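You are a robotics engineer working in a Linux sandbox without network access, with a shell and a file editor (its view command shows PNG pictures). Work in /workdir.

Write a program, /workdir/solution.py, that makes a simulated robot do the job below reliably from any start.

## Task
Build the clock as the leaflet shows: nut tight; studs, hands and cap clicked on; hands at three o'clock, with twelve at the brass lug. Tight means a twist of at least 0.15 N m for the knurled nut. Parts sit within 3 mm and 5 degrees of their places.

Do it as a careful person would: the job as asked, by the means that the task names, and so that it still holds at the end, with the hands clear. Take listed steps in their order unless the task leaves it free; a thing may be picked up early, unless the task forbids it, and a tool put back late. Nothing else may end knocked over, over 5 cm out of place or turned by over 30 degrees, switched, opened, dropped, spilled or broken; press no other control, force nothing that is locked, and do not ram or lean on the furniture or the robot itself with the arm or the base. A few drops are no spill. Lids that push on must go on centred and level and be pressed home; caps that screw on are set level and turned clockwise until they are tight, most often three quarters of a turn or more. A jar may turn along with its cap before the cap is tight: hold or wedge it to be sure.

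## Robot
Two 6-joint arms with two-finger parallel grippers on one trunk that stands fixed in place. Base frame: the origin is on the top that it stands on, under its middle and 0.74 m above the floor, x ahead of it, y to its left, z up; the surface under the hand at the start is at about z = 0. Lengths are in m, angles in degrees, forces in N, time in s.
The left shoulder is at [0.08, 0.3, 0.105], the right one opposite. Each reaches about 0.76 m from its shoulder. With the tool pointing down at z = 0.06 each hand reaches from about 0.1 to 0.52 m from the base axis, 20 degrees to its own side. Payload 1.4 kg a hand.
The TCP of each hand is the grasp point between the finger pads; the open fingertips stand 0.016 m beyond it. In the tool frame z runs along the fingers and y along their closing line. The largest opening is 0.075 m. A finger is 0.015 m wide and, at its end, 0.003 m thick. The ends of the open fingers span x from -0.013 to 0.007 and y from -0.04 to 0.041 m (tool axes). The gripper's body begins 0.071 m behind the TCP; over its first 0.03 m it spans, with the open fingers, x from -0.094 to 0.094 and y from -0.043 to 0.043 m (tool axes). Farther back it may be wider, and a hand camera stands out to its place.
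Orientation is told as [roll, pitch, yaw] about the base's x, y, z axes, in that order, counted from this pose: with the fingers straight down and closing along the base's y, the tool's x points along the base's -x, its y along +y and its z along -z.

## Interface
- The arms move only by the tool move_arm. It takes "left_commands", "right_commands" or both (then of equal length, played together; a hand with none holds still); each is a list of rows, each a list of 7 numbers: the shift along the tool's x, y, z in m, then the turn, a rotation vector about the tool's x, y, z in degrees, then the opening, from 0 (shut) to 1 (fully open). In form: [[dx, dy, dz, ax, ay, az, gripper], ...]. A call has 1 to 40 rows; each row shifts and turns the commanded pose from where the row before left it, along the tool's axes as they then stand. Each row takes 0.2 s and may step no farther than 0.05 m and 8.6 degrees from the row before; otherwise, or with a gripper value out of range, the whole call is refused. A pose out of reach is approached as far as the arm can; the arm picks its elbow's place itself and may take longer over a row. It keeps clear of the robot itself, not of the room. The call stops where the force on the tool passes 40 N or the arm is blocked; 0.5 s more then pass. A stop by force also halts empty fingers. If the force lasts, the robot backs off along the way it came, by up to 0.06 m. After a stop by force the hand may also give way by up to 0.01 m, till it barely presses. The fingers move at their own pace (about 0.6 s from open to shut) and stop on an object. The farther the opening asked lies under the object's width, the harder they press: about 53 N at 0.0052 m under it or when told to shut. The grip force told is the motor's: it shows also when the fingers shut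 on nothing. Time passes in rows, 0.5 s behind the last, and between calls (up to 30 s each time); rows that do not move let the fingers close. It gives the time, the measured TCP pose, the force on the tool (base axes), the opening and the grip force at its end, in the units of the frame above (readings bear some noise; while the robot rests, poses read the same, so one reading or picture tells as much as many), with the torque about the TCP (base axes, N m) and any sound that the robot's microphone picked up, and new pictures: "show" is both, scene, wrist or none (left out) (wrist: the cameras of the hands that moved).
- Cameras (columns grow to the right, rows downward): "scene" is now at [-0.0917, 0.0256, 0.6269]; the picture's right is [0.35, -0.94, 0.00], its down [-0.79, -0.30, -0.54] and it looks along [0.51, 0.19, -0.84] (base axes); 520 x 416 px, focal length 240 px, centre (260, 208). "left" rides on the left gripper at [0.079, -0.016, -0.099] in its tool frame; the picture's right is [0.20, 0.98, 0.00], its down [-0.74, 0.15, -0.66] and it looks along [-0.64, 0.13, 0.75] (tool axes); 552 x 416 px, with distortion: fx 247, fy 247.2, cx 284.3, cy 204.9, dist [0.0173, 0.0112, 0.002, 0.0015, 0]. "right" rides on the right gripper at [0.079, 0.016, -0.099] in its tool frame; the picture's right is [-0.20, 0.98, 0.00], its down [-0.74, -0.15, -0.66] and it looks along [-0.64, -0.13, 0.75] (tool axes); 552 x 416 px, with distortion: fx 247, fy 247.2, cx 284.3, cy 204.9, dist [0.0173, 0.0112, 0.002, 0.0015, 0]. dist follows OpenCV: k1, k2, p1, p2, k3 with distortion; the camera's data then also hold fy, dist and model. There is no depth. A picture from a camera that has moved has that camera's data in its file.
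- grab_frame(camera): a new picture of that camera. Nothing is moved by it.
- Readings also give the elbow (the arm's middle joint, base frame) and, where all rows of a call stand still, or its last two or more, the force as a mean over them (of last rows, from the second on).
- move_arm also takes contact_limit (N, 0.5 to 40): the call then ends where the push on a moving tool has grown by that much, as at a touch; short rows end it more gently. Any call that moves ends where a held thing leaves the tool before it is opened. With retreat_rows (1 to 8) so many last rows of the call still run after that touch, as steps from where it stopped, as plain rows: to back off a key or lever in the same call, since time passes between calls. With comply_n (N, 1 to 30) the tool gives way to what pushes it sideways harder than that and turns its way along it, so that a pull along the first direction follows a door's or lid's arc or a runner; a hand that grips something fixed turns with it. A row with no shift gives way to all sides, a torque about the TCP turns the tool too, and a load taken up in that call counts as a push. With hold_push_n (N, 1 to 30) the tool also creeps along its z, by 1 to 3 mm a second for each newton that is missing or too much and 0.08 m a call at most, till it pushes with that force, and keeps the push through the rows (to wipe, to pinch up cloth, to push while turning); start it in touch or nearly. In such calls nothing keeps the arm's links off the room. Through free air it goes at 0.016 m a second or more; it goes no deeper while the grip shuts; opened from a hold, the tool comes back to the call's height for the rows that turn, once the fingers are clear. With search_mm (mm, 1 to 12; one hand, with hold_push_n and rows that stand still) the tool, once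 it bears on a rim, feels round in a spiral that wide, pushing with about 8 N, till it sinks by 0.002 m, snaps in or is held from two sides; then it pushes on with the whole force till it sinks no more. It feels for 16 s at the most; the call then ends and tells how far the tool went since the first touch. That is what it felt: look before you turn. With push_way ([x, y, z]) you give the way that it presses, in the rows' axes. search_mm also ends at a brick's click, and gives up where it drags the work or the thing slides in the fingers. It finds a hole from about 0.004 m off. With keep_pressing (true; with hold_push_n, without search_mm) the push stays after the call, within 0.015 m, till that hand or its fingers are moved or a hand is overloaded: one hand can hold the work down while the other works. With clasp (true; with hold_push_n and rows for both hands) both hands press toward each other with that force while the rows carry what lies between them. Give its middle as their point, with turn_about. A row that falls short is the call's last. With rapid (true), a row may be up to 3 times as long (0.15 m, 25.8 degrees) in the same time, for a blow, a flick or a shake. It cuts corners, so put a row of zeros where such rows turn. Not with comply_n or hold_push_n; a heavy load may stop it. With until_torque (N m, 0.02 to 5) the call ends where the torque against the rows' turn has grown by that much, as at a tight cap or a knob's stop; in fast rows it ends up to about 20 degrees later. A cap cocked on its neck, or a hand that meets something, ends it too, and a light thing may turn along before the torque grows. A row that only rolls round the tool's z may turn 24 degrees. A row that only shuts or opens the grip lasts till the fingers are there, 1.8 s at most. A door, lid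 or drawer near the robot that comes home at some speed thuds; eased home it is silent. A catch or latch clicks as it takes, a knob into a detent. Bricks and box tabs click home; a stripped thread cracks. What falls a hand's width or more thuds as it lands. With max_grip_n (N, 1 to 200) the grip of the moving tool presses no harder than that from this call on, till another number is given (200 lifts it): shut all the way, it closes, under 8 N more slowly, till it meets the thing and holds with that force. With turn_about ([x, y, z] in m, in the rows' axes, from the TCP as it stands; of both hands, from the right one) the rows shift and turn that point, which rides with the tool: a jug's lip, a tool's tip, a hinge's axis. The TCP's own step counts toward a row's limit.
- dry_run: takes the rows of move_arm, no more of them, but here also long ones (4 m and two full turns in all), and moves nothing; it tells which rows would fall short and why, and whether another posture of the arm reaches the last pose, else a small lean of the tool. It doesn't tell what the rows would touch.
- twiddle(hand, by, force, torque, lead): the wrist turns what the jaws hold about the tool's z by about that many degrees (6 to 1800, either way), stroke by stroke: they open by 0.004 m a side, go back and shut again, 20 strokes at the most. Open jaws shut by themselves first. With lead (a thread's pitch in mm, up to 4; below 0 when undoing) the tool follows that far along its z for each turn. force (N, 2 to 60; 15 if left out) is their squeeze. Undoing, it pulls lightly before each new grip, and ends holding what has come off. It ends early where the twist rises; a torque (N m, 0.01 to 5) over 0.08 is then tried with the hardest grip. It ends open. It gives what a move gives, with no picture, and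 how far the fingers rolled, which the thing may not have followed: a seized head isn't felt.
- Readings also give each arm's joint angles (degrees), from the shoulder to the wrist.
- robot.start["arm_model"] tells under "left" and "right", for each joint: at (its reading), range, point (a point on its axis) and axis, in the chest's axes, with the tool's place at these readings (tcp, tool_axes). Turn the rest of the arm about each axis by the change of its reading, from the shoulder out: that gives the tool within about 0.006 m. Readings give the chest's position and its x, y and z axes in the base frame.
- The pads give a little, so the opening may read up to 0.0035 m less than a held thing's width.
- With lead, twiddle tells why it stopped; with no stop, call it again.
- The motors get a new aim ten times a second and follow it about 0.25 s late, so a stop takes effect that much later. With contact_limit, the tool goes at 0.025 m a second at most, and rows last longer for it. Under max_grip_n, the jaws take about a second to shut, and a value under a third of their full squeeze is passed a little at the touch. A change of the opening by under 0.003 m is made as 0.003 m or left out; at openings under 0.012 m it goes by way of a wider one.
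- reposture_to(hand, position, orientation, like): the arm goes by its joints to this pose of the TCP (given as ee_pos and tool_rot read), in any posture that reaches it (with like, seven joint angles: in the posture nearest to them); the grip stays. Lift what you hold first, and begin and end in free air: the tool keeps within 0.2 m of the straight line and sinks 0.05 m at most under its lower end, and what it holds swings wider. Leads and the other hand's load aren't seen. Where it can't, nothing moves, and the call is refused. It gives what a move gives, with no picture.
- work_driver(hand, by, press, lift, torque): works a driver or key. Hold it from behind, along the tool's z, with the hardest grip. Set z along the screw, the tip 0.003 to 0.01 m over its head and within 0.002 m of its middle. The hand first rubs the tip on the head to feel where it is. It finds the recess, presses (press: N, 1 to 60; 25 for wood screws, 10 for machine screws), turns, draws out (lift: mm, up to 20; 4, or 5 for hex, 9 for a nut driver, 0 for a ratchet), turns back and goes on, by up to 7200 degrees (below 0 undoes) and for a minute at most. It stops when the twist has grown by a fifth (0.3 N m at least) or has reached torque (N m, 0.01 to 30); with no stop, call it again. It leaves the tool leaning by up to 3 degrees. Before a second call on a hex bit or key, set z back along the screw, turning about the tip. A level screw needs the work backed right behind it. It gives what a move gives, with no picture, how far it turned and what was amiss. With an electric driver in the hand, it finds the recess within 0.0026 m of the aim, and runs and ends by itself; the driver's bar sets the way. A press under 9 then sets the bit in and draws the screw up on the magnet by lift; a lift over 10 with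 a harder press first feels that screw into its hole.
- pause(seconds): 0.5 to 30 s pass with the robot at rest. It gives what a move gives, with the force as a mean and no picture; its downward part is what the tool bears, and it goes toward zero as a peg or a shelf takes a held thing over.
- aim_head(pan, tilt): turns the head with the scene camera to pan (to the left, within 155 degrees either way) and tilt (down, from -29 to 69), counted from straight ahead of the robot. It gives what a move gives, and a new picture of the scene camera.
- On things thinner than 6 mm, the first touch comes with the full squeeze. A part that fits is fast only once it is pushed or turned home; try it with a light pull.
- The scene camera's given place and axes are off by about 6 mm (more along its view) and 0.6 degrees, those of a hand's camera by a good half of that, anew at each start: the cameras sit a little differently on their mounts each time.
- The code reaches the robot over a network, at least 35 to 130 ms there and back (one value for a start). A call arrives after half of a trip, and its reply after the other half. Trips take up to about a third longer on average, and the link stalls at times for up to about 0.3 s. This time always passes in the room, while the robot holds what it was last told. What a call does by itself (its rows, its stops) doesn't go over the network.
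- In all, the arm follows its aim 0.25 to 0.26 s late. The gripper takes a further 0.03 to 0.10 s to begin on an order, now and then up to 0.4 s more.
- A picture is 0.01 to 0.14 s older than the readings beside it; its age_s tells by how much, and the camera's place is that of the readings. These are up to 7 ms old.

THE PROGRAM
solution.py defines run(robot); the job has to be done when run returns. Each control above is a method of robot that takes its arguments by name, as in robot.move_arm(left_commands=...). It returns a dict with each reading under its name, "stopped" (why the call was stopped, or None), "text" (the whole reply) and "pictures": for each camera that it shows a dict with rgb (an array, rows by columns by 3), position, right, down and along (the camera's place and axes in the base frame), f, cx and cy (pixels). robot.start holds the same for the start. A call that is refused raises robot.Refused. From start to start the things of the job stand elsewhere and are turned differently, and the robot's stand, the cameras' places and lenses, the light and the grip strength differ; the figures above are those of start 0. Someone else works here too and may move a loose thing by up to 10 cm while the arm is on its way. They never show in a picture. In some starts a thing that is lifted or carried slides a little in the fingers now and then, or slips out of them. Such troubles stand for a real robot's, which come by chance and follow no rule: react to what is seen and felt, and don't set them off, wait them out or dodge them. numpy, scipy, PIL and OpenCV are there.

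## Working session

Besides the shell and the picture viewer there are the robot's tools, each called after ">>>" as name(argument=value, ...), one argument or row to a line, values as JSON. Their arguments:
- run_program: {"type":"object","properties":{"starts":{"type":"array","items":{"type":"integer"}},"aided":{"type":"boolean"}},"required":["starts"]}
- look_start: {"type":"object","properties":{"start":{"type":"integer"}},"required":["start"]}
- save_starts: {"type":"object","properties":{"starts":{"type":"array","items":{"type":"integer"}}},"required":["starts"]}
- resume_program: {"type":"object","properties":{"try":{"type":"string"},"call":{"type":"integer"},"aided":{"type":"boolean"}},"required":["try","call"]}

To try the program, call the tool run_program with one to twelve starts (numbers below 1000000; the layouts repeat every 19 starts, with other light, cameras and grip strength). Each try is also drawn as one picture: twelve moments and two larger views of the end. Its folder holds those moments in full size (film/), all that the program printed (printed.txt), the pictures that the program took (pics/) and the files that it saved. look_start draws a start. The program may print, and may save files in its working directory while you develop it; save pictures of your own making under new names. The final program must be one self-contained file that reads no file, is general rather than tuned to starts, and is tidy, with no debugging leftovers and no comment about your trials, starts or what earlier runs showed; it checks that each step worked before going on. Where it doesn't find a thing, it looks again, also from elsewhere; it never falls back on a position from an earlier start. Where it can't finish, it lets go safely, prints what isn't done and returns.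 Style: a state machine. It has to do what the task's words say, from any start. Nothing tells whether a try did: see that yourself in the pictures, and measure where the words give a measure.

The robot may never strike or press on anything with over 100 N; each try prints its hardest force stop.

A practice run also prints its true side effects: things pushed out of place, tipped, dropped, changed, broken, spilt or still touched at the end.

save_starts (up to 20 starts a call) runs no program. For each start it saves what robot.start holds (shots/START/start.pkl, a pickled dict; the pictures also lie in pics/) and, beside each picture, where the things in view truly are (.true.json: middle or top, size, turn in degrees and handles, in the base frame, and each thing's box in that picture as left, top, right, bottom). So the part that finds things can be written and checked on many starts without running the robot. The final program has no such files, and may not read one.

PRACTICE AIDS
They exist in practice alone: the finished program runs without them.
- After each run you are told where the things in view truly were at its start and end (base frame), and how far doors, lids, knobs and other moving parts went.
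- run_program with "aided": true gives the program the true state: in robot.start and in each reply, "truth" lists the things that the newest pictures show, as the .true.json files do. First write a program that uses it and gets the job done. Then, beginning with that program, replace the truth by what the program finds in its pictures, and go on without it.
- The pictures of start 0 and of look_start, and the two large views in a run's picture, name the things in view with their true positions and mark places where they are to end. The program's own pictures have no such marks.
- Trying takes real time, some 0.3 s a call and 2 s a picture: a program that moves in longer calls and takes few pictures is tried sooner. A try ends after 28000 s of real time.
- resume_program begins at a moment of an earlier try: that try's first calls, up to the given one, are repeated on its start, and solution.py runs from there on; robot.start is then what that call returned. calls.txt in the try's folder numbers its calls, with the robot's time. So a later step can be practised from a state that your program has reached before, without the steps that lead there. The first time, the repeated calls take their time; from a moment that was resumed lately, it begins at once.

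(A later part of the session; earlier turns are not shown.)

```bash
cd /workdir && cat src/b_vision.py src/c_models.py src/c_survey.py
```

```text
# ---------------------------------------------------------------- pictures

class Picture:
    """One camera picture, colour-balanced on the green table top, with its lens and pose."""

    def __init__(self, data):
        self.pose = frame(data['position'], square_up([data['right'], data['down'], data['along']]))
        self.focal = np.array([data['f'], data.get('fy', data['f'])], float)
        self.middle = np.array([data['cx'], data['cy']]) - 0.5
        self.lens = np.array(data.get('dist', [0] * 5), float)
        raw = np.asarray(data['rgb'], np.float32)
        self.height, self.width = raw.shape[:2]
        self.rgb = cv2.GaussianBlur(raw * self._balance(raw), (0, 0), 0.6)
        self.cover = []
        self._slopes = None

    @staticmethod
    def _balance(raw):
        pixels = cv2.blur(raw, (5, 5))[::4, ::4].reshape(-1, 3) + 1
        tint = np.log(pixels[:, [0, 2]] / pixels[:, [1]])
        green = (pixels[:, 1] > 45) & (tint.sum(1) < -0.25) & (tint.max(1) < 0.02) & (tint.min(1) > -0.55)
        if green.sum() < 200:
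            return np.ones(3, np.float32)
        return (PAINT['table'] / np.median(pixels[green] / pixels[green][:, [1]], 0)
                / np.percentile(pixels[green, 1], 70)).astype(np.float32)

    def project(self, points):
        local = (np.asarray(points, float) - self.pose[:3, 3]) @ self.pose[:3, :3]
        x, y = np.moveaxis(local[..., :2] / np.maximum(local[..., 2:], 0.005), -1, 0)
        k1, k2, p1, p2, k3 = self.lens
        r2 = np.minimum(x * x + y * y, 4)
        gain = 1 + r2 * (k1 + r2 * (k2 + r2 * k3))
        return np.stack([x * gain + 2 * p1 * x * y + p2 * (r2 + 2 * x * x),
                         y * gain + 2 * p2 * x * y + p1 * (r2 + 2 * y * y)], -1) * self.focal + self.middle

    def on_plane(self, pixels, z):
        """Where the rays through these pixels meet the level plane at height z."""
        flat = (np.asarray(pixels, float).reshape(-1, 1, 2) - self.middle) / self.focal
        flat = cv2.undistortPoints(flat, np.eye(3), self.lens).reshape(-1, 2)
        rays = np.c_[flat, np.ones(len(flat))] @ self.pose[:3, :3].T
        return self.pose[:3, 3] + rays * ((z - self.pose[2, 3]) / np.minimum(rays[:, 2:], -1e-3))

    def inside(self, pixels, border=3):
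        return ((pixels >= border) & (pixels < [self.width - border, self.height - border])).all(-1)

    def sample(self, pixels, image=None):
        grid = pixels.astype(np.float32)
        return cv2.remap(self.rgb if image is None else image, grid[..., 0], grid[..., 1],
                         cv2.INTER_LINEAR, borderMode=cv2.BORDER_REPLICATE)

    def slopes(self):
        """Colour gradients along columns and rows, relative to the local brightness."""
        if self._slopes is None:
            soft = cv2.GaussianBlur(self.rgb, (0, 0), 1.2)
            level = soft.mean(2, keepdims=True) + 8
            self._slopes = np.dstack([np.gradient(soft, axis=1), np.gradient(soft, axis=0)]) / level
        return self._slopes


# ---------------------------------------------------------------- fitting models to pictures

Solid = namedtuple('Solid', 'corners paint traced convex', defaults=(True, True))
Edges = namedtuple('Edges', 'points pixels normals probes paints')
Fit = namedtuple('Fit', 'pose quality count weight')


def fill(mask, outline, value):
    cv2.fillPoly(mask, [np.round(np.clip(outline, -3000, 3000) * 16).astype(np.int32)], value, shift=4)


def silhouette(picture, points, convex=True):
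    """The outline of a convex solid or of a flat polygon, as indices and as pixels."""
    pixels = picture.project(points)
    if convex:
        order = cv2.convexHull(pixels.astype(np.float32), returnPoints=False)[:, 0]
    else:
        order = np.arange(len(pixels))[::1 if cv2.contourArea(pixels.astype(np.float32), True) > 0 else -1]
    return order, pixels[order]


def cover_mask(picture):
    """Pixels that the gripper hides, or may hide."""
    mask = np.zeros((picture.height, picture.width), np.uint8)
    for points in picture.cover:
        fill(mask, silhouette(picture, points)[1], 1)
    return cv2.dilate(mask, np.ones((5, 5), np.uint8)) > 0


def colour_probe(inner, outer):
    """Weights on R, G, B that give about 1 for the step between two paints, whatever the light."""
    lighter = np.clip(np.log(inner.sum() / outer.sum()), -1, 1)
    probe = inner / norm(inner) - outer / norm(outer) + 0.12 * lighter
    return probe * ((inner + outer).mean() / 2 + 8) / (probe @ (inner - outer))


def visible_edges(picture, solids, pose, ground='table', spacing=2.0):
    """Points on the outlines of convex solids, painted in their order, with the colour step at each."""
    labels = np.zeros((picture.height, picture.width), np.uint8)
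    outlines = []
    for number, solid in enumerate(solids, 1):
        order, outline = silhouette(picture, carry(pose, solid.corners), solid.convex)
        fill(labels, outline, number)
        outlines.append((solid.corners[order], outline))
    if picture.cover:
        labels[cover_mask(picture)] = 255
    paints = [ground] + [solid.paint for solid in solids]
    found = []
    for number, (solid, (corners, outline)) in enumerate(zip(solids, outlines), 1):
        if not solid.traced:
            continue
        sides = np.roll(outline, -1, 0) - outline
        lengths = np.hypot(*sides.T) + 1e-9
        ends = np.cumsum(lengths)
        along = np.arange(spacing / 2, min(ends[-1], 3000), spacing)
        side = np.searchsorted(ends, along)
        share = (1 - (ends[side] - along) / lengths[side])[:, None]
        points = corners[side] * (1 - share) + np.roll(corners, -1, 0)[side] * share
        normals = sides[side, ::-1] * [1, -1] / lengths[side, None]
        pixels = picture.project(carry(pose, points))
        shown = picture.inside(pixels, 4)
        points, pixels, normals = points[shown], pixels[shown], normals[shown]
        inner, outer = (labels[tuple(np.round(pixels + reach * normals).astype(int).T[::-1])] for reach in (-1, 2))
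        for behind in np.unique(outer[(inner == number) & (outer < number)]):
            other = paints[behind]
            if other is not None and other != solid.paint:
                pick = (inner == number) & (outer == behind)
                probe = colour_probe(PAINT[solid.paint], PAINT[other])
                found.append((points[pick], pixels[pick], normals[pick], np.tile(probe, (pick.sum(), 1)),
                              np.full(pick.sum(), number - 1)))
    if not found:
        return None
    return Edges(*map(np.concatenate, zip(*found)))


def edge_offsets(picture, edges, pixels, window):
    """How far along its normal each edge lies from where it is expected, and how plain it is."""
    steps = np.arange(-2 * window - 2, 2 * window + 2.1, 0.5)
    colours = picture.sample(pixels[:, None] + steps[:, None] * edges.normals[:, None])
    profile = np.einsum('nsc,nc->ns', colours, edges.probes)
    level = colours.mean(2)
    step = profile[:, :-4] - profile[:, 4:]
    before, here, after = step[:, :-2], step[:, 1:-1], step[:, 2:]
    strength = here / ((level[:, 1:-5] + level[:, 5:-1]) / 2 + 8)
    where = steps[3:-3] + 0.25 * (before - after) / np.minimum(before + after - 2 * here, -1e-6)
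    plain = np.where((here >= before) & (here > after), np.clip(strength / 0.4, 0, 1), 0)
    best = np.argmax(plain ** 2 * np.exp(-0.5 * np.minimum((where / window) ** 2, 50)), 1)
    rows = np.arange(len(best))
    return np.clip(where[rows, best], -50, 50), plain[rows, best]


def slide(picture, edges, reach):
    """The shift in the picture, within reach pixels, that best lays the edges on it, and its score."""
    slopes = np.pad(picture.slopes(), ((reach, reach), (reach, reach), (0, 0)))
    total = np.zeros((2 * reach + 1, 2 * reach + 1), np.float32)
    chosen = np.arange(0, len(edges.pixels), 1 + len(edges.pixels) // 250)
    for i in chosen:
        column, row = np.round(edges.pixels[i]).astype(int)
        weights = -np.outer(edges.normals[i], edges.probes[i]).ravel().astype(np.float32)
        total += np.clip(slopes[row:row + 2 * reach + 1, column:column + 2 * reach + 1] @ weights / 0.14, 0, 1)
    row, column = np.unravel_index(total.argmax(), total.shape)
    return np.array([column - reach, row - reach], float), total.max() / len(chosen)


def fit_model(picture, solids, guess, spread, reach=0, ground='table'):
    """The pose of a model, near a guess that may be off by spread (three shifts, three turns)."""
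    spread = np.asarray(spread, float)
    step = np.zeros(6)

    def linearise(edges):
        pixels = picture.project(carry(nudge(guess, step * spread), edges.points))
        moved = [picture.project(carry(nudge(guess, (step + 0.01 * unit) * spread), edges.points))
                 for unit in np.eye(6)]
        return pixels, np.stack(moved, -1) / 0.01 - pixels[..., None] / 0.01

    if reach:
        edges = visible_edges(picture, solids, guess, ground)
        if edges is None:
            return Fit(guess, 0.0, 0, np.zeros((6, 6)))
        offset, _ = slide(picture, edges, reach)
        motion = linearise(edges)[1].mean(0)
        step = motion.T @ np.linalg.solve(motion @ motion.T + 0.25 * np.eye(2), offset)
    for window in (4, 3, 2, 1.5, 1, 1):
        edges = visible_edges(picture, solids, nudge(guess, step * spread), ground)
        if edges is None:
            return Fit(guess, 0.0, 0, np.zeros((6, 6)))
        pixels, motion = linearise(edges)
        offsets, plain = edge_offsets(picture, edges, pixels, window)
        rates = np.einsum('nk,nkj->nj', edges.normals, motion)
        change = np.zeros(6)
        for _ in range(5):
            misfit = offsets - rates @ change
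            weights = plain ** 2 / (1 + (misfit / (0.6 * window)) ** 2) ** 2
            weight = rates.T * weights @ rates
            change = np.linalg.solve(weight + np.eye(6), rates.T @ (weights * offsets) - step)
        step = step + change
    quality = float(np.mean(np.minimum(1.5 * plain, 1) * (np.abs(misfit) < 1.2)))
    return Fit(nudge(guess, step * spread), quality, len(plain), weight / np.outer(spread, spread))



def recognise(picture, solids, guesses, spread, reach, ground='table'):
    """The best fit from the three most promising of many guesses."""
    def promise(guess):
        edges = visible_edges(picture, solids, guess, ground)
        return 0 if edges is None else slide(picture, edges, reach)[1] * min(1, len(edges.pixels) / 20)

    guesses = sorted(guesses, key=promise, reverse=True)[:3]
    return max((fit_model(picture, solids, guess, spread, reach, ground) for guess in guesses),
               key=lambda fit: fit.quality)


def turnings(pose, step, span=180):
    return [pose @ turn(z=angle * DEG) for angle in np.arange(-span, span, step)]

# ---------------------------------------------------------------- what the things look like (sizes in mm)

PAINT = {name: np.array(rgb, float) for name, rgb in dict(
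    table=(118, 135, 103), wood=(132, 109, 69), wall=(104, 93, 60), floor=(100, 80, 50), dark=(44, 33, 22),
    grey=(120, 122, 109), brass=(112, 85, 24), black=(42, 43, 38), blue=(28, 54, 76), hole=(30, 33, 27),
    board=(83, 65, 43), edge=(60, 56, 38), white=(155, 159, 142), steel=(85, 89, 78), red=(145, 43, 35),
    yellow=(165, 138, 40), orange=(134, 91, 46), mirror=(60, 62, 56)).items()}

FLOOR, GUIDE_TOP, RIM, FACE_TOP, PIN_TOP = 10, 19, 26, 34, 41
BOARD_TOP, STAND_TOP = 7, 30
COLLAR_TOP, SLEEVE_TOP, SHAFT_TOP = 45, 52, 63
PINS = [(64, 0), (0, -64), (-64, 0), (0, 64)]
FINGERTIP = 15


def sheet(outline, z):
    return np.c_[outline, np.full(len(outline), z)] * MM


def prism(outline, low, high):
    return np.vstack([sheet(outline, low), sheet(outline, high)])


def ring(radius, x=0.0, y=0.0):
    angles = np.linspace(0, 2 * np.pi, 96 if radius > 20 else 32, endpoint=False)
    return np.c_[x + radius * np.cos(angles), y + radius * np.sin(angles)]


def oblong(x0, x1, y0, y1):
    return np.array([(x0, y0), (x1, y0), (x1, y1), (x0, y1)], float)


def cylinder(radius, low, high, x=0.0, y=0.0):
    return prism(ring(radius, x, y), low, high)


def domed(radius, low, shoulder, top_radius, top, x=0.0, y=0.0):
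    return np.vstack([cylinder(radius, low, shoulder, x, y), sheet(ring(top_radius, x, y), top)])


def block(x0, x1, y0, y1, low, high):
    return prism(oblong(x0, x1, y0, y1), low, high)


def placed(solids, pose):
    return [solid._replace(corners=carry(pose, solid.corners)) for solid in solids]


def untraced(solids):
    return [solid._replace(traced=False) for solid in solids]


def clock_hand(paint, length, shoulder, half_width):
    outline = np.array([(0, -half_width), (shoulder, -half_width), (length, 0), (shoulder, half_width),
                        (0, half_width)])
    return [Solid(prism(outline, 2, 4.7), paint), Solid(cylinder(8, 0, 6), paint)]


CLAMPS = ([Solid(sheet(oblong(70, 112, -13, 13), 2.5), 'brass')]
          + [Solid(sheet(oblong(84, 116, 12.8 * side, 28.8 * side), 7.5), 'grey') for side in (-1, 1)]
          + [Solid(carry(turn(z=angle * DEG), sheet(oblong(73, 89, -16, 16), 7.5)), 'grey')
             for angle in (60, 180, 300)])
TUB = [Solid(cylinder(72, 0, RIM), 'wall', False), Solid(sheet(ring(60), RIM), 'floor', False)]
GUIDES = [Solid(block(x0 * along - 4, 36.2 * along - 4, y0 * across, 32.2 * across, FLOOR + 0.6, GUIDE_TOP), 'dark')
          for along in (-1, 1) for across in (-1, 1) for x0, y0 in ((32.6, 15.2), (20.8, 28.6))]
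RIM_BAND = [Solid(sheet(np.vstack([ring(72), [(72, 0), (56.7, 0)], ring(56.7)[::-1]]), RIM), 'wood', convex=False)]
CASE_PINS = [Solid(domed(2.8, RIM, PIN_TOP - 0.5, 1.8, PIN_TOP + 0.5, x, y), 'brass') for x, y in PINS]
CASE = CLAMPS + TUB + GUIDES + RIM_BAND + CASE_PINS
BOARD = [Solid(block(-90, 90, -81.5, 81.5, 0, 7), 'edge', False),
         Solid(sheet(oblong(-90, 90, -81.5, 81.5), 7), 'board')]
MOVEMENT_BOX = [Solid(block(-35.45, 27.4, -27.5, 27.5, 0.4, 16), 'black'),
                Solid(sheet(np.array([(25.7, 0), (15.2, 7.3), (15.2, -7.3)]), 16), 'white'),
                Solid(sheet(oblong(-33.6, -19.2, -12.3, 24.8), 16), 'grey'),
                Solid(sheet(oblong(-33.6, -19.2, -24.8, -12.3), 16), 'orange')]
SPINDLE = [Solid(cylinder(4.75, 16, 34.8), 'brass'), Solid(cylinder(3.25, 34.8, 41.6), 'white'),
           Solid(cylinder(2, 41.6, 52.9), 'steel')]
MOVEMENT = MOVEMENT_BOX + SPINDLE
FACE = ([Solid(cylinder(85, 0, 8), 'blue')] + [Solid(sheet(ring(3.6, x, y), 8), 'hole') for x, y in PINS]
        + [Solid(sheet(ring(20), 8), 'white', False), Solid(sheet(ring(5.3), 8), 'hole')])
WASHER = [Solid(sheet(ring(13.8), 3), 'mirror')]
NUT = [Solid(cylinder(11.3, 0, 6), 'brass')]
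STUD = [Solid(domed(6.8, 0, 8.8, 5.5, 10), 'brass')]
HOUR_HAND = clock_hand('yellow', 42, 30, 6)
MINUTE_HAND = clock_hand('red', 68, 55.5, 4.5)
CAP = [Solid(domed(6.2, 0, 6.7, 5.1, 8.3), 'white')]

Part = namedtuple('Part', 'model width hold stock seat ledges probe')
"""width: between the fingers; hold: of the fingertips above its bottom; stock: its place on the peg board;
seat: its place in the case; ledges: heights above the seat where it can catch on its way down;
probe: how far off the middle it is sure to rest on the first ledge."""
PARTS = {
    'movement': Part(MOVEMENT, 56, 3, None, at(0, 0, FLOOR), (9,), 0),
    'face': Part(FACE, 8, 2, None, at(0, 0, RIM), (), 0),
    'washer': Part(WASHER, 28, -1, at(-60, 58.8, 16), at(0, 0, FACE_TOP), (29, 18, 11), 8),
    'nut': Part(NUT, 23, 1, at(0, 58.8, 16), at(0, 0, 37), (26, 15), 7),
    **{'stud at %d' % hour: Part(STUD, 14, 3, at(x, -61.4, 16), at(*pin, FACE_TOP), (7,), 4.5)
       for hour, x, pin in zip((12, 3, 6, 9), (-66, -22, 22, 66), PINS)},
    'hour hand': Part(HOUR_HAND, 16, 1.5, at(-70, 18.4, 16), at(0, 0, COLLAR_TOP, -90), (18, 7), 5),
    'minute hand': Part(MINUTE_HAND, 16, 1.5, at(60, -21.4, 16, 180), at(0, 0, SLEEVE_TOP), (11,), 4.5),
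    'cap': Part(CAP, 12, 2.5, at(60, 58.8, 16), at(0, 0, 58), (5,), 3.5)}
HANDS = ('hour hand', 'minute hand')
POINTED = ('movement', *HANDS)


def resting(name, place):
    """The pose of a part on a flat top: a hand tips over until its point touches."""
    droop = {'hour hand': 3.5 * DEG, 'minute hand': 2 * DEG}.get(name, 0.0)
    return levelled(place) @ shift(z=8 * MM * droop) @ turn(y=droop)


def clock(fitted):
    """The case with these parts on it."""
    def seated(name):
        return placed(PARTS[name].model, PARTS[name].seat) if name in fitted else []

    def spindle(index, low):
        piece = placed(SPINDLE, PARTS['movement'].seat)[index]
        return [piece._replace(corners=np.maximum(piece.corners, (-1, -1, low * MM)))]

    if 'face' not in fitted:
        return CLAMPS + TUB + GUIDES + RIM_BAND + seated('movement') + CASE_PINS
    solids = seated('face')
    for name, (x, y) in zip(list(PARTS)[4:8], PINS):
        solids += seated(name) or [Solid(domed(2.8, FACE_TOP, PIN_TOP - 0.5, 1.8, PIN_TOP + 0.5, x, y), 'brass')]
    solids += seated('washer') + (seated('nut') or spindle(0, 37 if 'washer' in fitted else FACE_TOP))
    solids += seated('hour hand') or spindle(1, COLLAR_TOP)
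    return solids + seated('minute hand') + (seated('cap') or spindle(2, 58 if 'minute hand' in fitted else 0))


def fingertips(opening):
    """The ends of both fingers, in the tool frame."""
    corners = [(6.5, 0, 13.5), (5, 0, 15), (-5.4, 0, 15), (6.5, 2.4, 13.5), (5, 2.4, 15), (-5.4, 2.4, 15),
               (6.5, 0, -10), (-26.8, 0, -10), (5.9, 7, -10), (-26.8, 9, -10)]
    return [Solid(np.array([(x, side * (opening / 2 / MM + 0.2 + y), z) for x, y, z in corners]) * MM, 'black')
            for side in (-1, 1)]


def gripper_shape(opening, tips=True):
    """Convex pieces of the gripper, in the tool frame."""
    pieces = [block(-90, 20, -65, 65, -100, -58)]
    sections = [(-10, -28, 9), (-30, -46, 16), (-60, -60, 27)]
    for side in (-1, 1):
        for pair in zip(sections, sections[1:]):
            pieces.append(np.array([(x, side * (opening / 2 / MM + y), z) for z, far, thick in pair
                                    for x in (7, far) for y in (0, thick)]) * MM)
    return pieces + [solid.corners for solid in fingertips(opening) if tips]


# ---------------------------------------------------------------- finding things roughly, by colour and outline

def colour_mask(picture, kind):
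    """Where the picture shows one kind of surface."""
    rgb = picture.rgb + 2
    red, blue, light = np.log(rgb[..., 0] / rgb[..., 1]), np.log(rgb[..., 2] / rgb[..., 1]), rgb.mean(2)
    masks = {'brown': (red > 0.06) & (blue < -0.25) & (light > 30),
             'blue': (blue - red > 0.25) & (red < -0.2),
             'black': (light < 62) & (abs(red) < 0.2) & (abs(blue + 0.1) < 0.25),
             'pale': (light > 85) & (red > -0.075) & (blue > -0.22)}
    return masks[kind] & ~cover_mask(picture)


def find_outline(picture, kind, outline, height, headings=(0,), area=(0.1, 0.62, -0.42, 0.48), count=3):
    """Poses at which an outline (mm) lying at this height is filled and its surroundings are not, the best first."""
    cell = 3 * MM
    reach = int(np.abs(outline).max() * 1.42 * MM / cell) + 8
    xs, ys = (np.arange(low - reach * cell, high + reach * cell, cell) for low, high in (area[:2], area[2:]))
    pixels = picture.project(np.stack(np.meshgrid(xs, ys, [height * MM], indexing='ij'), -1)[:, :, 0])
    plan = picture.sample(pixels, colour_mask(picture, kind).astype(np.float32)) * picture.inside(pixels)
    scores = []
    for yaw in headings:
        inner = np.zeros((2 * reach + 1, 2 * reach + 1), np.uint8)
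        fill(inner, (outline @ rotation((0, 0, yaw))[:2, :2].T * MM / cell)[:, ::-1] + reach, 1)
        outer = cv2.dilate(inner, cv2.getStructuringElement(cv2.MORPH_ELLIPSE, (13, 13))) - inner
        scores.append(cv2.filter2D(plan, -1, inner / inner.sum() - outer / outer.sum())[reach:-reach, reach:-reach])
    best, found = np.max(scores, 0), []
    for _ in range(count):
        i, j = np.unravel_index(best.argmax(), best.shape)
        yaw = headings[np.argmax([score[i, j] for score in scores])]
        found.append((float(best[i, j]), shift(xs[i + reach], ys[j + reach]) @ turn(z=yaw)))
        cv2.circle(best, (int(j), int(i)), reach // 2, -1, -1)
    return found


OUTLINES = {'case': ('brown', ring(73), 20, [0]),
            'board': ('brown', oblong(-90, 90, -81.5, 81.5), 7, np.arange(-180, 0, 3) * DEG),
            'face': ('blue', ring(85), 36, [0]),
            'movement': ('black', oblong(-33, 33, -30, 30), 10, np.arange(0, 90, 15) * DEG),
            'leaflet': ('pale', oblong(0, 30, -215, 215), 0, np.arange(-30, 31, 2) * DEG)}
```

```bash
cd /workdir && cat src/e_bench.py src/f_rig.py; cat dev/rec.py dev/build.sh; ls dev
```

```text
# ---------------------------------------------------------------- the work bench: keeping clear, and getting about

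POSTS = {**{name: [(0, 0, part.width / 2, 11)] for name, part in PARTS.items()},
         'case': [(0, 0, 73, RIM + 1), (95, 0, 30, 9)] + [(x, y, 5, PIN_TOP + 1) for x, y in PINS],
         'board': [(0, 0, 88, 8)] + [(x, y, 30, 8) for x in (-66, 66) for y in (-58, 58)]
         + [(*part.stock[:2, 3] / MM, 5, 24) for part in PARTS.values() if part.stock is not None],
         'movement': [(-4, 0, 43, 17), (0, 0, 6, 54)], 'face': [(0, 0, 86, 9)], 'washer': [(0, 0, 14, 4)],
         'hour hand': [(x, 0, 8, 7) for x in range(0, 37, 12)], 'minute hand': [(x, 0, 8, 7) for x in range(0, 61, 12)],
         'stand': [(0, 0, 44, STAND_TOP + 1)], 'leaflet': []}
"""Upright cylinders (x, y, radius, top) round each thing."""
GRIP_ROOM = 16 * MM
LAYING_DIP, LAYING_HEIGHT = 9 * DEG, 49 * MM


class Bench:
    """Both arms, and the places of the things on the table."""

    def __init__(self, robot):
        self.robot = robot
        self.left, self.right = Arm(robot, 'left'), Arm(robot, 'right')
        self.places = {}
        self.fitted = []

    @property
    def case(self):
        return self.places['case']

    def other(self, arm):
        return self.right if arm is self.left else self.left

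    def things(self):
        return {**self.places, **{name: self.case @ PARTS[name].seat for name in self.fitted}}

    def posts(self, without=()):
        """Upright cylinders (x, y, radius, top) round the things on the table."""
        return np.array([(*carry(pose, (x * MM, y * MM, 0))[:2], radius * MM, pose[2, 3] + top * MM)
                         for name, pose in self.things().items() if name not in without
                         for x, y, radius, top in POSTS[name]]).reshape(-1, 4)

    def ground(self, point):
        """The height of the flat top under a point."""
        if 'face' in self.fitted and norm((point - self.case[:3, 3])[:2]) < 0.085:
            return FACE_TOP * MM
        x, y, _ = carry(inverse(self.places['board']), point)
        return BOARD_TOP * MM if abs(x) < 0.09 and abs(y) < 0.0815 else 0.0

    def headroom(self, arm, joints):
        """How far the hand and forearm keep from what is tall: the leaflet, the wall and the robot itself."""
        hull = arm.hull(joints)
        hand, moving, upper = hull[:len(arm.HULL)], hull[:len(arm.HULL) + 4], hull[-5:]
        trunk = np.array([(0, 0, 0.05, 1)] + [(*each.pivots[0, :2], 0.065, 0.15) for each in (self.left, self.right)])
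        gaps = [post_gaps(moving, trunk), ball_gaps(hand, upper), (moving[:, 1] - moving[:, 3] + 0.43).min()]
        if 'leaflet' in self.places:
            x, y, z = carry(inverse(self.places['leaflet']), moving[:, :3]).T
            spare = np.array([12] * 4 + [40] * 2 + [12] * 2 + [40] * 4) * MM
            gaps.append((np.maximum.reduce([0.34 * z - 0.94 * x, abs(y) - 0.21, z - 0.265]) - moving[:, 3] - spare).min())
        return min(gaps)

    def clearance(self, arm, joints, without=()):
        """The same, with the table and the things on it."""
        hand = arm.hull(joints)[:len(arm.HULL)]
        return min(self.headroom(arm, joints), post_gaps(hand, self.posts(without)), (hand[1:, 2] - hand[1:, 3]).min())

    def ease(self, arm, tools, without=()):
        """How much room the arm has at these poses, in mm from things or degrees from its joints' limits."""
        least = 15.0
        for tool in tools:
            joints = arm.posture(tool)
            if arm.margin(joints) < 3 * DEG:
                return -1.0
            least = min(least, 2 * (arm.margin(joints) / DEG - 3), self.clearance(arm, joints, without) / MM - 2)
        return least

    def aloft(self, arm, tool, height=0.0):
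        """A posture with the fingertips at least this high above their place in a pose, leaning out if it is far."""
        tip = tip_of(tool)
        for lean in np.arange(0, 51, 5) * DEG:
            leaning = turn(*(-lean * level(arm.bearing(tip) + np.pi / 2)))
            joints = arm.posture(frame((*tip[:2], max(height, tip[2]))) @ leaning @ frame(-tip) @ tool)
            if arm.margin(joints) > 2.5 * DEG:
                return joints
        return None

    def travel(self, arm, tool, hang=0.0):
        """Go to a pose: high enough over what lies on the way, and drawing the arm in to pass what is tall."""
        goal = self.aloft(arm, tool)
        if goal is None:
            raise Setback('the %s hand cannot reach the place' % arm.side)
        way = np.array([tip_of(arm.tool_at(joints)) for joints in np.linspace(arm.joints, goal, 14)])
        posts = self.posts()
        near = (np.linalg.norm(way[:, None, :2] - posts[:, :2], axis=2) < posts[:, 2] + 0.07).any(0)
        height = posts[near, 3].max(initial=0.03) + hang + 0.016
        first, last = (joints if raised is None else raised for joints, raised in
                       ((arm.joints, self.aloft(arm, arm.tool, height)), (goal, self.aloft(arm, tool, height))))

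        def room(via):
            stops = [first, *via, last]
            return min(0, *(self.headroom(arm, joints) for leg in zip(stops, stops[1:]) for joints in np.linspace(*leg, 12)))

        inward = [arm.drawn_in(first), arm.drawn_in(last)]
        via = max(([], inward[:1], inward[1:], inward), key=lambda via: round(room(via), 3))
        log('travel', arm.side, 'via', len(via), 'room', room(via) / MM, 'height', height / MM)
        stops = [first] * int(way[0, 2] < height - 0.004) + via + [last] * int(way[-1, 2] < height - 0.004)
        arm.swing(*stops, goal)

    def park(self, arm):
        yaw, reach = (70 * DEG, 0.25) if arm is self.left else (-5 * DEG, 0.22)
        goal = upright(arm.pivots[0] * [1, 1, 0] + reach * level(yaw) + 0.13 * UP, yaw)
        if norm(arm.tool[:3, 3] - goal[:3, 3]) > 0.03:
            self.travel(arm, goal)

    def viewpoint(self, arm, point, height, turned=0.0, back=0.0):
        """A pose to look at a point from, the camera turned about it from the arm's bearing; or None."""
        for extra, short in product(np.array([0, 30, -30, 60, -60, 90, -90, 120, -120]) * DEG, (0, 0.04)):
            yaw = arm.bearing(point) + turned + extra
            tool = upright((*(point[:2] - (back + short) * level(yaw)[:2]), height), yaw)
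            joints = self.aloft(arm, tool)
            if joints is not None and self.clearance(arm, joints) > 0.004:
                return tool
        return None

    def view(self, arm, tool):
        self.park(self.other(arm))
        arm.set_grip(FULL_OPENING, wait=False)
        self.travel(arm, tool)
        return arm.look()

    # -- planning

    def grasps(self, arm, name, place, lean=0.0):
        """Tool poses in the frame of a part by which the arm can take it from this place."""
        part = PARTS[name]
        for yaw in (0, np.pi) if name in HANDS else arm.bearing(place[:3, 3]) + ROLLS - heading(place):
            grasp = upright((0, 0, (21 if name == 'movement' else part.hold) * MM), yaw, lean)
            if self.can_take(arm, name, place @ grasp):
                yield grasp

    def can_take(self, arm, name, tool):
        """Whether the arm reaches a pose, with room for its open fingers right down to the ground."""
        fingers = [(finger.corners[:, None] + finger.corners).reshape(-1, 3) / 2
                   for finger in fingertips(PARTS[name].width * MM + GRIP_ROOM)]
        points = carry(tool, np.vstack(fingers))
        points[:, 2] += self.ground(tip_of(tool)) + 5 * MM - points[:, 2].min()
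        return (post_gaps(np.c_[points, np.zeros(len(points))], self.posts([name])) > 3 * MM
                and self.ease(arm, [tool, shift(z=0.03) @ tool], [name]) > 1)

    def fitting_grasp(self, name, place):
        """The grasp by which the left hand can take a part from this place to its seat, or None."""
        if name not in POINTED:
            return next(self.grasps(self.left, name, place), None)
        grasp = upright((-4 * MM * (name == 'movement'), 0, PARTS[name].hold * MM), 0)
        return grasp if self.can_take(self.left, name, place @ grasp) else None

    def free_spots(self, name):
        """Places on the table within reach of both hands, the freest first."""
        grid = np.array(list(product(np.arange(0.12, 0.45, 0.005), np.arange(-0.2, 0.2, 0.005), [0])))
        posts = self.posts([name])
        room = (np.linalg.norm(grid[:, None, :2] - posts[:, :2], axis=2) - posts[:, 2]).min(1)
        reach = np.maximum(*(np.linalg.norm((grid - arm.pivots[0])[:, :2], axis=1) - most
                             for arm, most in ((self.left, 0.41), (self.right, 0.44))))
        merit = np.minimum(room, 0.075) + 0.15 * np.minimum(np.linalg.norm(grid, axis=1), 0.25) - (reach > 0)
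        for _ in range(4):
            spot = grid[merit.argmax()]
            merit[np.linalg.norm(grid - spot, axis=1) < 0.025] = -1
            yield spot

    def handover_place(self, arm, name, grasp):
        """Where the arm can put a part down so that the left hand can take it on to its seat, or None."""
        posts = self.posts([name])
        outline = np.vstack([solid.corners for solid in PARTS[name].model])
        for spot in self.free_spots(name):
            for roll in ROLLS:
                place = frame(spot) @ turn(z=arm.bearing(spot) + roll - heading(grasp @ frame(axes=TOOL_DOWN)))
                if (post_gaps(np.c_[carry(place, outline), np.zeros(len(outline))], posts) > 0.012
                        and self.can_take(arm, name, place @ grasp) and self.fitting_grasp(name, place) is not None):
                    return place
        return None

    def plan_pick(self, name):
        """The arm and grasp to take a part with, and where to put it down if it cannot go straight to its seat."""
        place = self.places[name]
        grasp = self.fitting_grasp(name, place)
        if grasp is not None:
            return self.left, grasp, None
        for lean, arm in product(np.array([0, 10, -10, 20, -20, 28, 36, 45]) * DEG, (self.right, self.left)):
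            for grasp in self.grasps(arm, name, place, lean):
                handover = self.handover_place(arm, name, grasp)
                if handover is not None:
                    return arm, grasp, handover
        raise Setback('the %s lies out of reach' % name)

    def plan_face(self):
        """How to carry the face by its rim: the arm, its side, its yaw and dip there, and its yaw at the case."""
        face, plans = self.places['face'], []
        turned = wrap(heading(self.case) - heading(face), np.pi / 2)
        yaws = np.arange(-120, 141, 4) * DEG
        for arm, side in product((self.right, self.left), (1, -1)):
            layings = {}
            for laid in yaws + turned:
                tool = rim_pinch(self.case @ shift(z=LAYING_HEIGHT + 0.012), laid, LAYING_DIP, side)
                layings[laid] = self.ease(arm, [tool, tool @ shift(z=-0.03), shift(z=0.045) @ tool], ['case', 'face'])
            for yaw, dip in product(yaws, np.array([14, 19, 24, 28]) * DEG):
                twists = {laid: abs(laid - yaw - turned) / DEG for laid, room in layings.items() if room > 0}
                if min(twists.values(), default=180) < 40:
                    pinch = rim_pinch(face, yaw, dip, side)
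                    before = pinch @ shift(z=-0.035)
                    ease = self.ease(arm, [pinch, before, shift(z=0.07) @ pinch, shift(z=0.07) @ before], ['face', 'stand'])
                    plans += [(dip / DEG - min(ease, layings[laid]) + twist + 25 * (twist > 1), (arm, side, yaw, dip, laid))
                              for laid, twist in twists.items() if ease > 0 and twist < 40]
        log('face plans', [(round(c), p[0].side, p[1], *np.degrees(p[2:]).round().astype(int).tolist()) for c, p in sorted(plans, key=lambda plan: plan[0])[:4]])
        if not plans:
            raise Setback('no hand can carry the face to the case')
        return min(plans, key=lambda plan: plan[0])[1]

    def watching(self, arm, point):
        """A pose from which the arm can watch the other one work at a point."""
        busy = self.other(arm).hull(self.other(arm).joints)
        for back, turned in product((0.04, 0.07, 0.1), ROLLS[:7]):
            yaw = arm.bearing(point) + turned
            tool = upright(point - back * level(yaw) + 0.145 * UP, yaw)
            joints = self.aloft(arm, tool)
            if joints is not None and self.clearance(arm, joints) > 0.004 and ball_gaps(arm.hull(joints), busy) > 0.025:
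                return tool
        raise Setback('the %s hand has no room to watch' % arm.side)


# ---------------------------------------------------------------- the bench as the cameras see it

UNSURE = np.array([10, 10, 6, 2, 2, 3]) * POSE_UNITS
KNOWN = np.array([5, 5, 3, 0.8, 0.8, 2]) * POSE_UNITS
LYING = np.array([8, 8, 0.3, 0.1, 0.1, 6]) * POSE_UNITS
SLIPPED = np.array([4, 0.7, 4, 0.5, 6, 1.5]) * POSE_UNITS
STEADY = 0.2 * POSE_UNITS
SHIFTED = np.array([1, 1, 0.01, 0.01, 0.01, 0.01]) * POSE_UNITS
STOCKED_BOARD = BOARD + [solid for name in HANDS for solid in placed(PARTS[name].model, PARTS[name].stock)]


def fit_face(picture, guess, spread, reach, span=8):
    """The face: first its disc, then the turn at which its four holes show."""
    disc = fit_model(picture, FACE[:1] + FACE[5:], guess, spread, reach)
    holes = recognise(picture, untraced(FACE[:1]) + FACE[1:5], turnings(disc.pose, 2, span), SHIFTED, 2)
    fit = fit_model(picture, FACE, frame(disc.pose[:3, 3], holes.pose[:3, :3]), spread)
    log('face', disc.quality, holes.quality, fit.quality, pp(fit.pose), near('face', fit.pose))
    return fit._replace(quality=min(fit.quality, 2 * holes.quality))


def fit_before(picture, model, guess, spread, reach, scenery):
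    """Fit a model that stands out against other solids, which are given in the base frame."""
    return fit_model(picture, untraced(placed(scenery, inverse(guess))) + model, guess, spread, reach)


class Rig(Bench):
    """Finds things, and learns from them how the arms' readings are off."""

    def __init__(self, robot):
        super().__init__(robot)
        self.calibration = Calibration([self.left, self.right])
        self.fingers_seen = set()

    def scan(self, pan):
        """Likely places of the large things, by the head camera."""
        for arm in (self.left, self.right):
            self.park(arm)
        picture = Picture(self.robot.aim_head(pan=pan, tilt=58)['pictures']['scene'])
        for arm in (self.left, self.right):
            picture.cover += [ball[:3] + ball[3] * block(-1, 1, -1, 1, -1, 1) / MM for ball in arm.hull(arm.joints)]
            picture.cover.append(arm.pivots[0] * [1, 1, 0] + block(-60, 55, -110, 110, 0, 30))
        found = {name: find_outline(picture, *how) for name, how in OUTLINES.items()}
        log('scan', {name: [(round(score, 2), *(pose[:2, 3] / MM).round().tolist()) for score, pose in some[:2]] for name, some in found.items()})
        return {name: [pose @ at(0, 0, STAND_TOP * (name == 'face')) for score, pose in some if score > 0.2]
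                for name, some in found.items()}

    def see_fingers(self, arm, picture):
        cover, picture.cover = picture.cover, picture.cover[:-2]
        fit = fit_model(picture, fingertips(arm.opening), arm.tool, [4, 4, 4, 0.05, 0.05, 0.05] * POSE_UNITS, reach=16)
        picture.cover = cover
        log('fingers', arm.side, fit.quality, difference(arm.tool, fit.pose)[:3] / MM)
        if fit.quality > 0.75 and self.calibration.saw_fingers(arm, picture, fit):
            self.fingers_seen.add(arm.side)

    def see_mark(self, arm, picture, name, fit):
        """Take in a fit of the case or the board."""
        log('mark', arm.side, name, fit.quality, difference(self.places[name], fit.pose) / POSE_UNITS)
        if fit.quality < 0.55:
            return False
        if name not in self.calibration.marks:
            self.calibration.add_mark(name, fit.pose)
        taken = self.calibration.saw_mark(arm, name, picture, fit)
        self.places.update({mark: self.calibration.mark(mark) for mark in self.calibration.marks})
        log('   taken', taken, pp(self.places[name]), near(name, self.places[name]))
        return taken

    def study(self, arm, name, views):
        """Look at the case or the board from several sides; tells in how many views it was seen."""
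        seen = 0
        for turned, height, back in views:
            tool = self.viewpoint(arm, self.places[name][:3, 3], height, turned * DEG, back)
            if tool is None:
                continue
            picture = self.view(arm, tool)
            self.see_fingers(arm, picture)
            picture.pose = arm.camera_at(picture.joints, arm.errors)
            guess, model = self.places[name], CASE if name == 'case' else BOARD
            if name not in self.calibration.marks:
                guesses = turnings(guess, 5) if name == 'case' else [each for quarter in turnings(guess, 90)
                                                                     for each in turnings(quarter, 3, 6)]
                guess = recognise(picture, CASE if name == 'case' else STOCKED_BOARD, guesses, UNSURE, 45).pose
            seen += self.see_mark(arm, picture, name, fit_model(picture, model, guess, UNSURE, 12 if seen else 30))
        return seen

    def scenery(self):
        """What may lie behind a part in a picture, in the base frame."""
        return placed(BOARD, self.places['board']) + placed(clock(self.fitted), self.case)

    def see_board(self, picture):
        """The board's pose by this picture, or None."""
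        fit = fit_model(picture, BOARD, self.places['board'], UNSURE, 30)
        log('board', fit.quality, fit.count, difference(self.places['board'], fit.pose) / POSE_UNITS)
        return fit.pose if fit.quality > 0.75 else None

    def see_part(self, picture, name, guess, reach):
        """Where a part lies that is expected at a pose, or None."""
        scenery = placed(self.scenery(), frame((guess - self.places[name])[:3, 3]))
        fit = fit_before(picture, PARTS[name].model, guess, LYING, reach, scenery)
        log('see', name, fit.quality, fit.count, difference(guess, fit.pose) / POSE_UNITS, near(name, fit.pose))
        if fit.quality < 0.55 or fit.count < 8:
            return None
        turned = heading(fit.pose) - heading(guess) if name in POINTED else 0.0
        return frame((*fit.pose[:2, 3], guess[2, 3])) @ turn(z=turned) @ frame(axes=guess[:3, :3])

    def look_at(self, point, height):
        """A picture of a place by the nearer hand that can show it, or None."""
        for arm in sorted((self.left, self.right), key=lambda arm: norm(point - arm.pivots[0]) + 0.1 * (arm is self.right)):
            tool = self.viewpoint(arm, point, height, back=0.01)
            if tool is not None:
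                return self.view(arm, tool)
        return None

    def see_clock(self, picture, hidden=()):
        """The case's pose by a picture of it and all that is on it, partly behind solids given in the base frame."""
        model = clock(self.fitted) + untraced(placed(hidden, inverse(self.case)))
        fit = fit_model(picture, model, self.case, KNOWN, 10)
        log('clock', fit.quality, difference(self.case, fit.pose) / POSE_UNITS, near('case', fit.pose))
        if fit.quality < 0.5:
            raise Setback('the clock is not to be seen where it stood')
        return fit

    def follow_case(self, picture, fit):
        self.calibration.loosen('case')
        self.see_mark(self.left, picture, 'case', fit)

    def seat_by_picture(self, picture, name, case, hidden):
        """A part's seat in the case's frame, moved to where the spindle or the pin shows."""
        seat = PARTS[name].seat
        if name == 'movement':
            return seat
        model = [solid._replace(traced=solid.traced and np.abs(solid.corners - seat[:3, 3])[:, :2].max() < 0.013
                                and solid.paint != 'hole') for solid in clock(self.fitted)]
        fit = fit_model(picture, model + untraced(placed(hidden, inverse(case))), case, SHIFTED)
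        log('seat', fit.quality, fit.count, difference(case, fit.pose)[:2] / MM)
        sound = fit.quality > 0.65 and norm(difference(case, fit.pose)[:2]) < MM
        return inverse(case) @ fit.pose @ seat if sound else seat

# ---- development recorder
import pickle, traceback, os
np.set_printoptions(suppress=True, linewidth=200, precision=2)
_LOG, _CALLS, _FITS, _MOVES = [], [], [], []
_BASE = [0]
def ncall(): return _BASE[0] + len(_CALLS)
def log(*a):
    _LOG.append('[%d] ' % ncall() + ' '.join(('%.2f' % x) if isinstance(x, float) else str(x) for x in a))
def pp(pose):
    return '%s %s' % ((pose[:3, 3] / MM).round(1), Rotation.from_matrix(pose[:3, :3]).as_euler('xyz', degrees=True).round(1))
def true_pose(name, i=0):
    t = ROBOT.truth[name][i]
    return frame(np.r_[t['centre'][:2], t['foot_top_z'][0]]) @ turn(z=t['yaw'] * DEG)
def truth(name):
    return [(t['centre'], t['yaw'], t['tilt'], t['foot_top_z']) for t in ROBOT.truth.get(name, [])]
def state(arm, tag=''):
    r = arm.reply; s = arm.side
    log(tag, s, 'tip', (tip_of(arm.tool) / MM).round(1), 'F', r[s + '_force'], 'T', r[s + '_ft_torque'], 'open %.1f' % (r[s + '_opening'] / MM), r[s + '_finger_force'])
class Recorder:
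    def __init__(self, robot):
        self._r = robot; self.start = robot.start; self.Refused = robot.Refused; self.truth = {}; self._see(robot.start)
    def _see(self, reply):
        names = {}
        for t in reply.get('truth') or []: names.setdefault(t['name'], []).append(t)
        self.truth.update(names)
    def __getattr__(self, name):
        def call(**kw):
            reply = getattr(self._r, name)(**kw); self._see(reply)
            slim = {k: v for k, v in reply.items() if k != 'pictures'}
            slim['pictures'] = {c: {k: v for k, v in p.items() if k != 'rgb'} for c, p in (reply.get('pictures') or {}).items()}
            _CALLS.append((name, kw, slim))
            extra = [l for l in reply.get('text', '').split('\n') if l and not l.startswith(('heard: none', 'time_s', 'left_', 'right_', 'chest', 'head pan', 'stopped: None', 'stops so far', 'left joints allow', 'right joints allow'))]
            if extra and name not in ('grab_frame', 'aim_head'): log('  ~', name, ' | '.join(extra)[:330])
            return reply
        return call
_fit_model = fit_model
def fit_model(picture, solids, guess, spread, *a, **k):
    fit = _fit_model(picture, solids, guess, spread, *a, **k)
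    _FITS.append(dict(call=picture.call, pose=picture.pose, cover=[c.astype(np.float32) for c in picture.cover] , solids=solids, guess=guess, spread=spread, a=a, k=k, fit=fit))
    return fit
_init = Picture.__init__
def _new_init(self, data):
    _init(self, data); self.call = ncall()
Picture.__init__ = _new_init
_LOOKS = {}
_arm_look = Arm.look
def _new_look(self):
    p = _arm_look(self); _LOOKS[ncall()] = dict(pose=p.pose, cover=[c.astype(np.float32) for c in p.cover], tool=self.tool, opening=self.opening); return p
Arm.look = _new_look
_NAMES = {'washer': 'washer', 'nut': 'knurled nut', 'hour hand': 'hour hand', 'minute hand': 'minute hand', 'cap': 'centre cap', 'movement': 'clock movement', 'face': 'poured clock face', 'case': 'clock case', 'board': 'peg board'}
def near(name, pose):
    ts = ROBOT.truth.get(_NAMES.get(name, 'hour stud'), [])
    if not ts: return ''
    t = min(ts, key=lambda t: norm(np.array(t['centre'][:2]) - pose[:2, 3])); return 'T<%s %s %s %s>' % ((np.array(t['centre']) * 1000).round(), t['yaw'], t['tilt'], (np.array(t['foot_top_z']) * 1000).round())
log_arm = state
class _P(pickle.Pickler):
    def persistent_id(self, o):
        if o is ROBOT: return 'robot'
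        if isinstance(o, type) and o.__name__ in ('Job', 'Rig', 'Arm', 'Calibration'): return o.__name__
        if isinstance(o, dict) and 'pictures' in o and 'time_s' in o: return ('reply', {k: v for k, v in o.items() if k != 'pictures'})
    def reducer_override(self, o):
        if type(o).__name__ in ('Job', 'Rig', 'Arm', 'Calibration'): return object.__new__, (type(o),), o.__dict__
        return NotImplemented
class _U(pickle.Unpickler):
    def persistent_load(self, i): return ROBOT if i == 'robot' else i[1] if isinstance(i, tuple) else globals()[i]
def log_state(job, st):
    log('=====', st.name, job.name, 't=%.0f' % max(a.reply['time_s'] for a in (job.rig.left, job.rig.right)))
    with open('ck_%d_%s.pkl' % (ncall(), st.name), 'wb') as f: _P(f).dump((job, st.name, ncall(), ROBOT.truth))
    open('log.txt', 'w').write('\n'.join(_LOG) + '\n')
    if STOP and STOP(job, st): raise KeyboardInterrupt
_run = run
def run(robot):
    global ROBOT
    ROBOT = Recorder(robot)
    try:
        if RESUME:
            job, st, _BASE[0], known = _U(open(RESUME, 'rb')).load(); ROBOT.truth = {**known, **ROBOT.truth}; job.run(State[st])
        else: _run(ROBOT)
    except KeyboardInterrupt: pass
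    except Exception: log(traceback.format_exc()); print(traceback.format_exc()[-600:])
    open('log.txt', 'w').write('\n'.join(_LOG) + '\n')
    seen = {}
    for f in _FITS: f['fit'] = tuple(f['fit']); f['solids'] = seen.setdefault(id(f['solids']), (f['solids'], [tuple(s) for s in f['solids']]))[1]
    pickle.dump(dict(base=_BASE[0], calls=_CALLS, fits=_FITS, looks=_LOOKS, start={k: v for k, v in robot.start.items() if k != 'pictures'}), open('rec.pkl', 'wb'))
def log_loss(job):
    rig, arm = job.rig, job.arm
    try:
        arm.look(); arm.set_grip(arm.opening + 0.012); arm.rise(0.04); arm.look()
        rig.look_at(tip_of(arm.tool), 0.12); rig.scan(10)
        log('TRUTH', job.name, truth(_NAMES.get(job.name, 'hour stud')))
    except Setback as e: log('again', e)
#!/bin/bash
# usage: [RESUME=path] [STOP=expr] build.sh [extra.py...]
cd /workdir; (cat src/*.py; echo; echo "RESUME = '$RESUME'"; echo "STOP = lambda job, st: ${STOP:-False}"; cat "$@" /dev/null; cat dev/rec.py) > solution.py; python -c "import ast;ast.parse(open('/workdir/solution.py').read())"
base.py
board.pkl
build.sh
case.pkl
core.py
e1.py
e2.py
e3.py
layouts.py
mont.py
rec.py
show.py
src_026
sub.py
t1.py
t10.py
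t11.py
t12.py
t13.py
t14.py
t15.py
t16.py
t17.py
t18.py
t19.py
t2.py
t20.py
t21.py
t22.py
t23.py
t24.py
t25.py
t26.py
t3.py
t4.py
t5.py
t6.py
t7.py
t8.py
t9.py
tail.sh
vis0.py
x1.py
x2.py
x3.py
x4.py
x5.py
x6.py
x6lib.py
x7.py
x8.py
x9.py
xcommon.py
xskip.py
```

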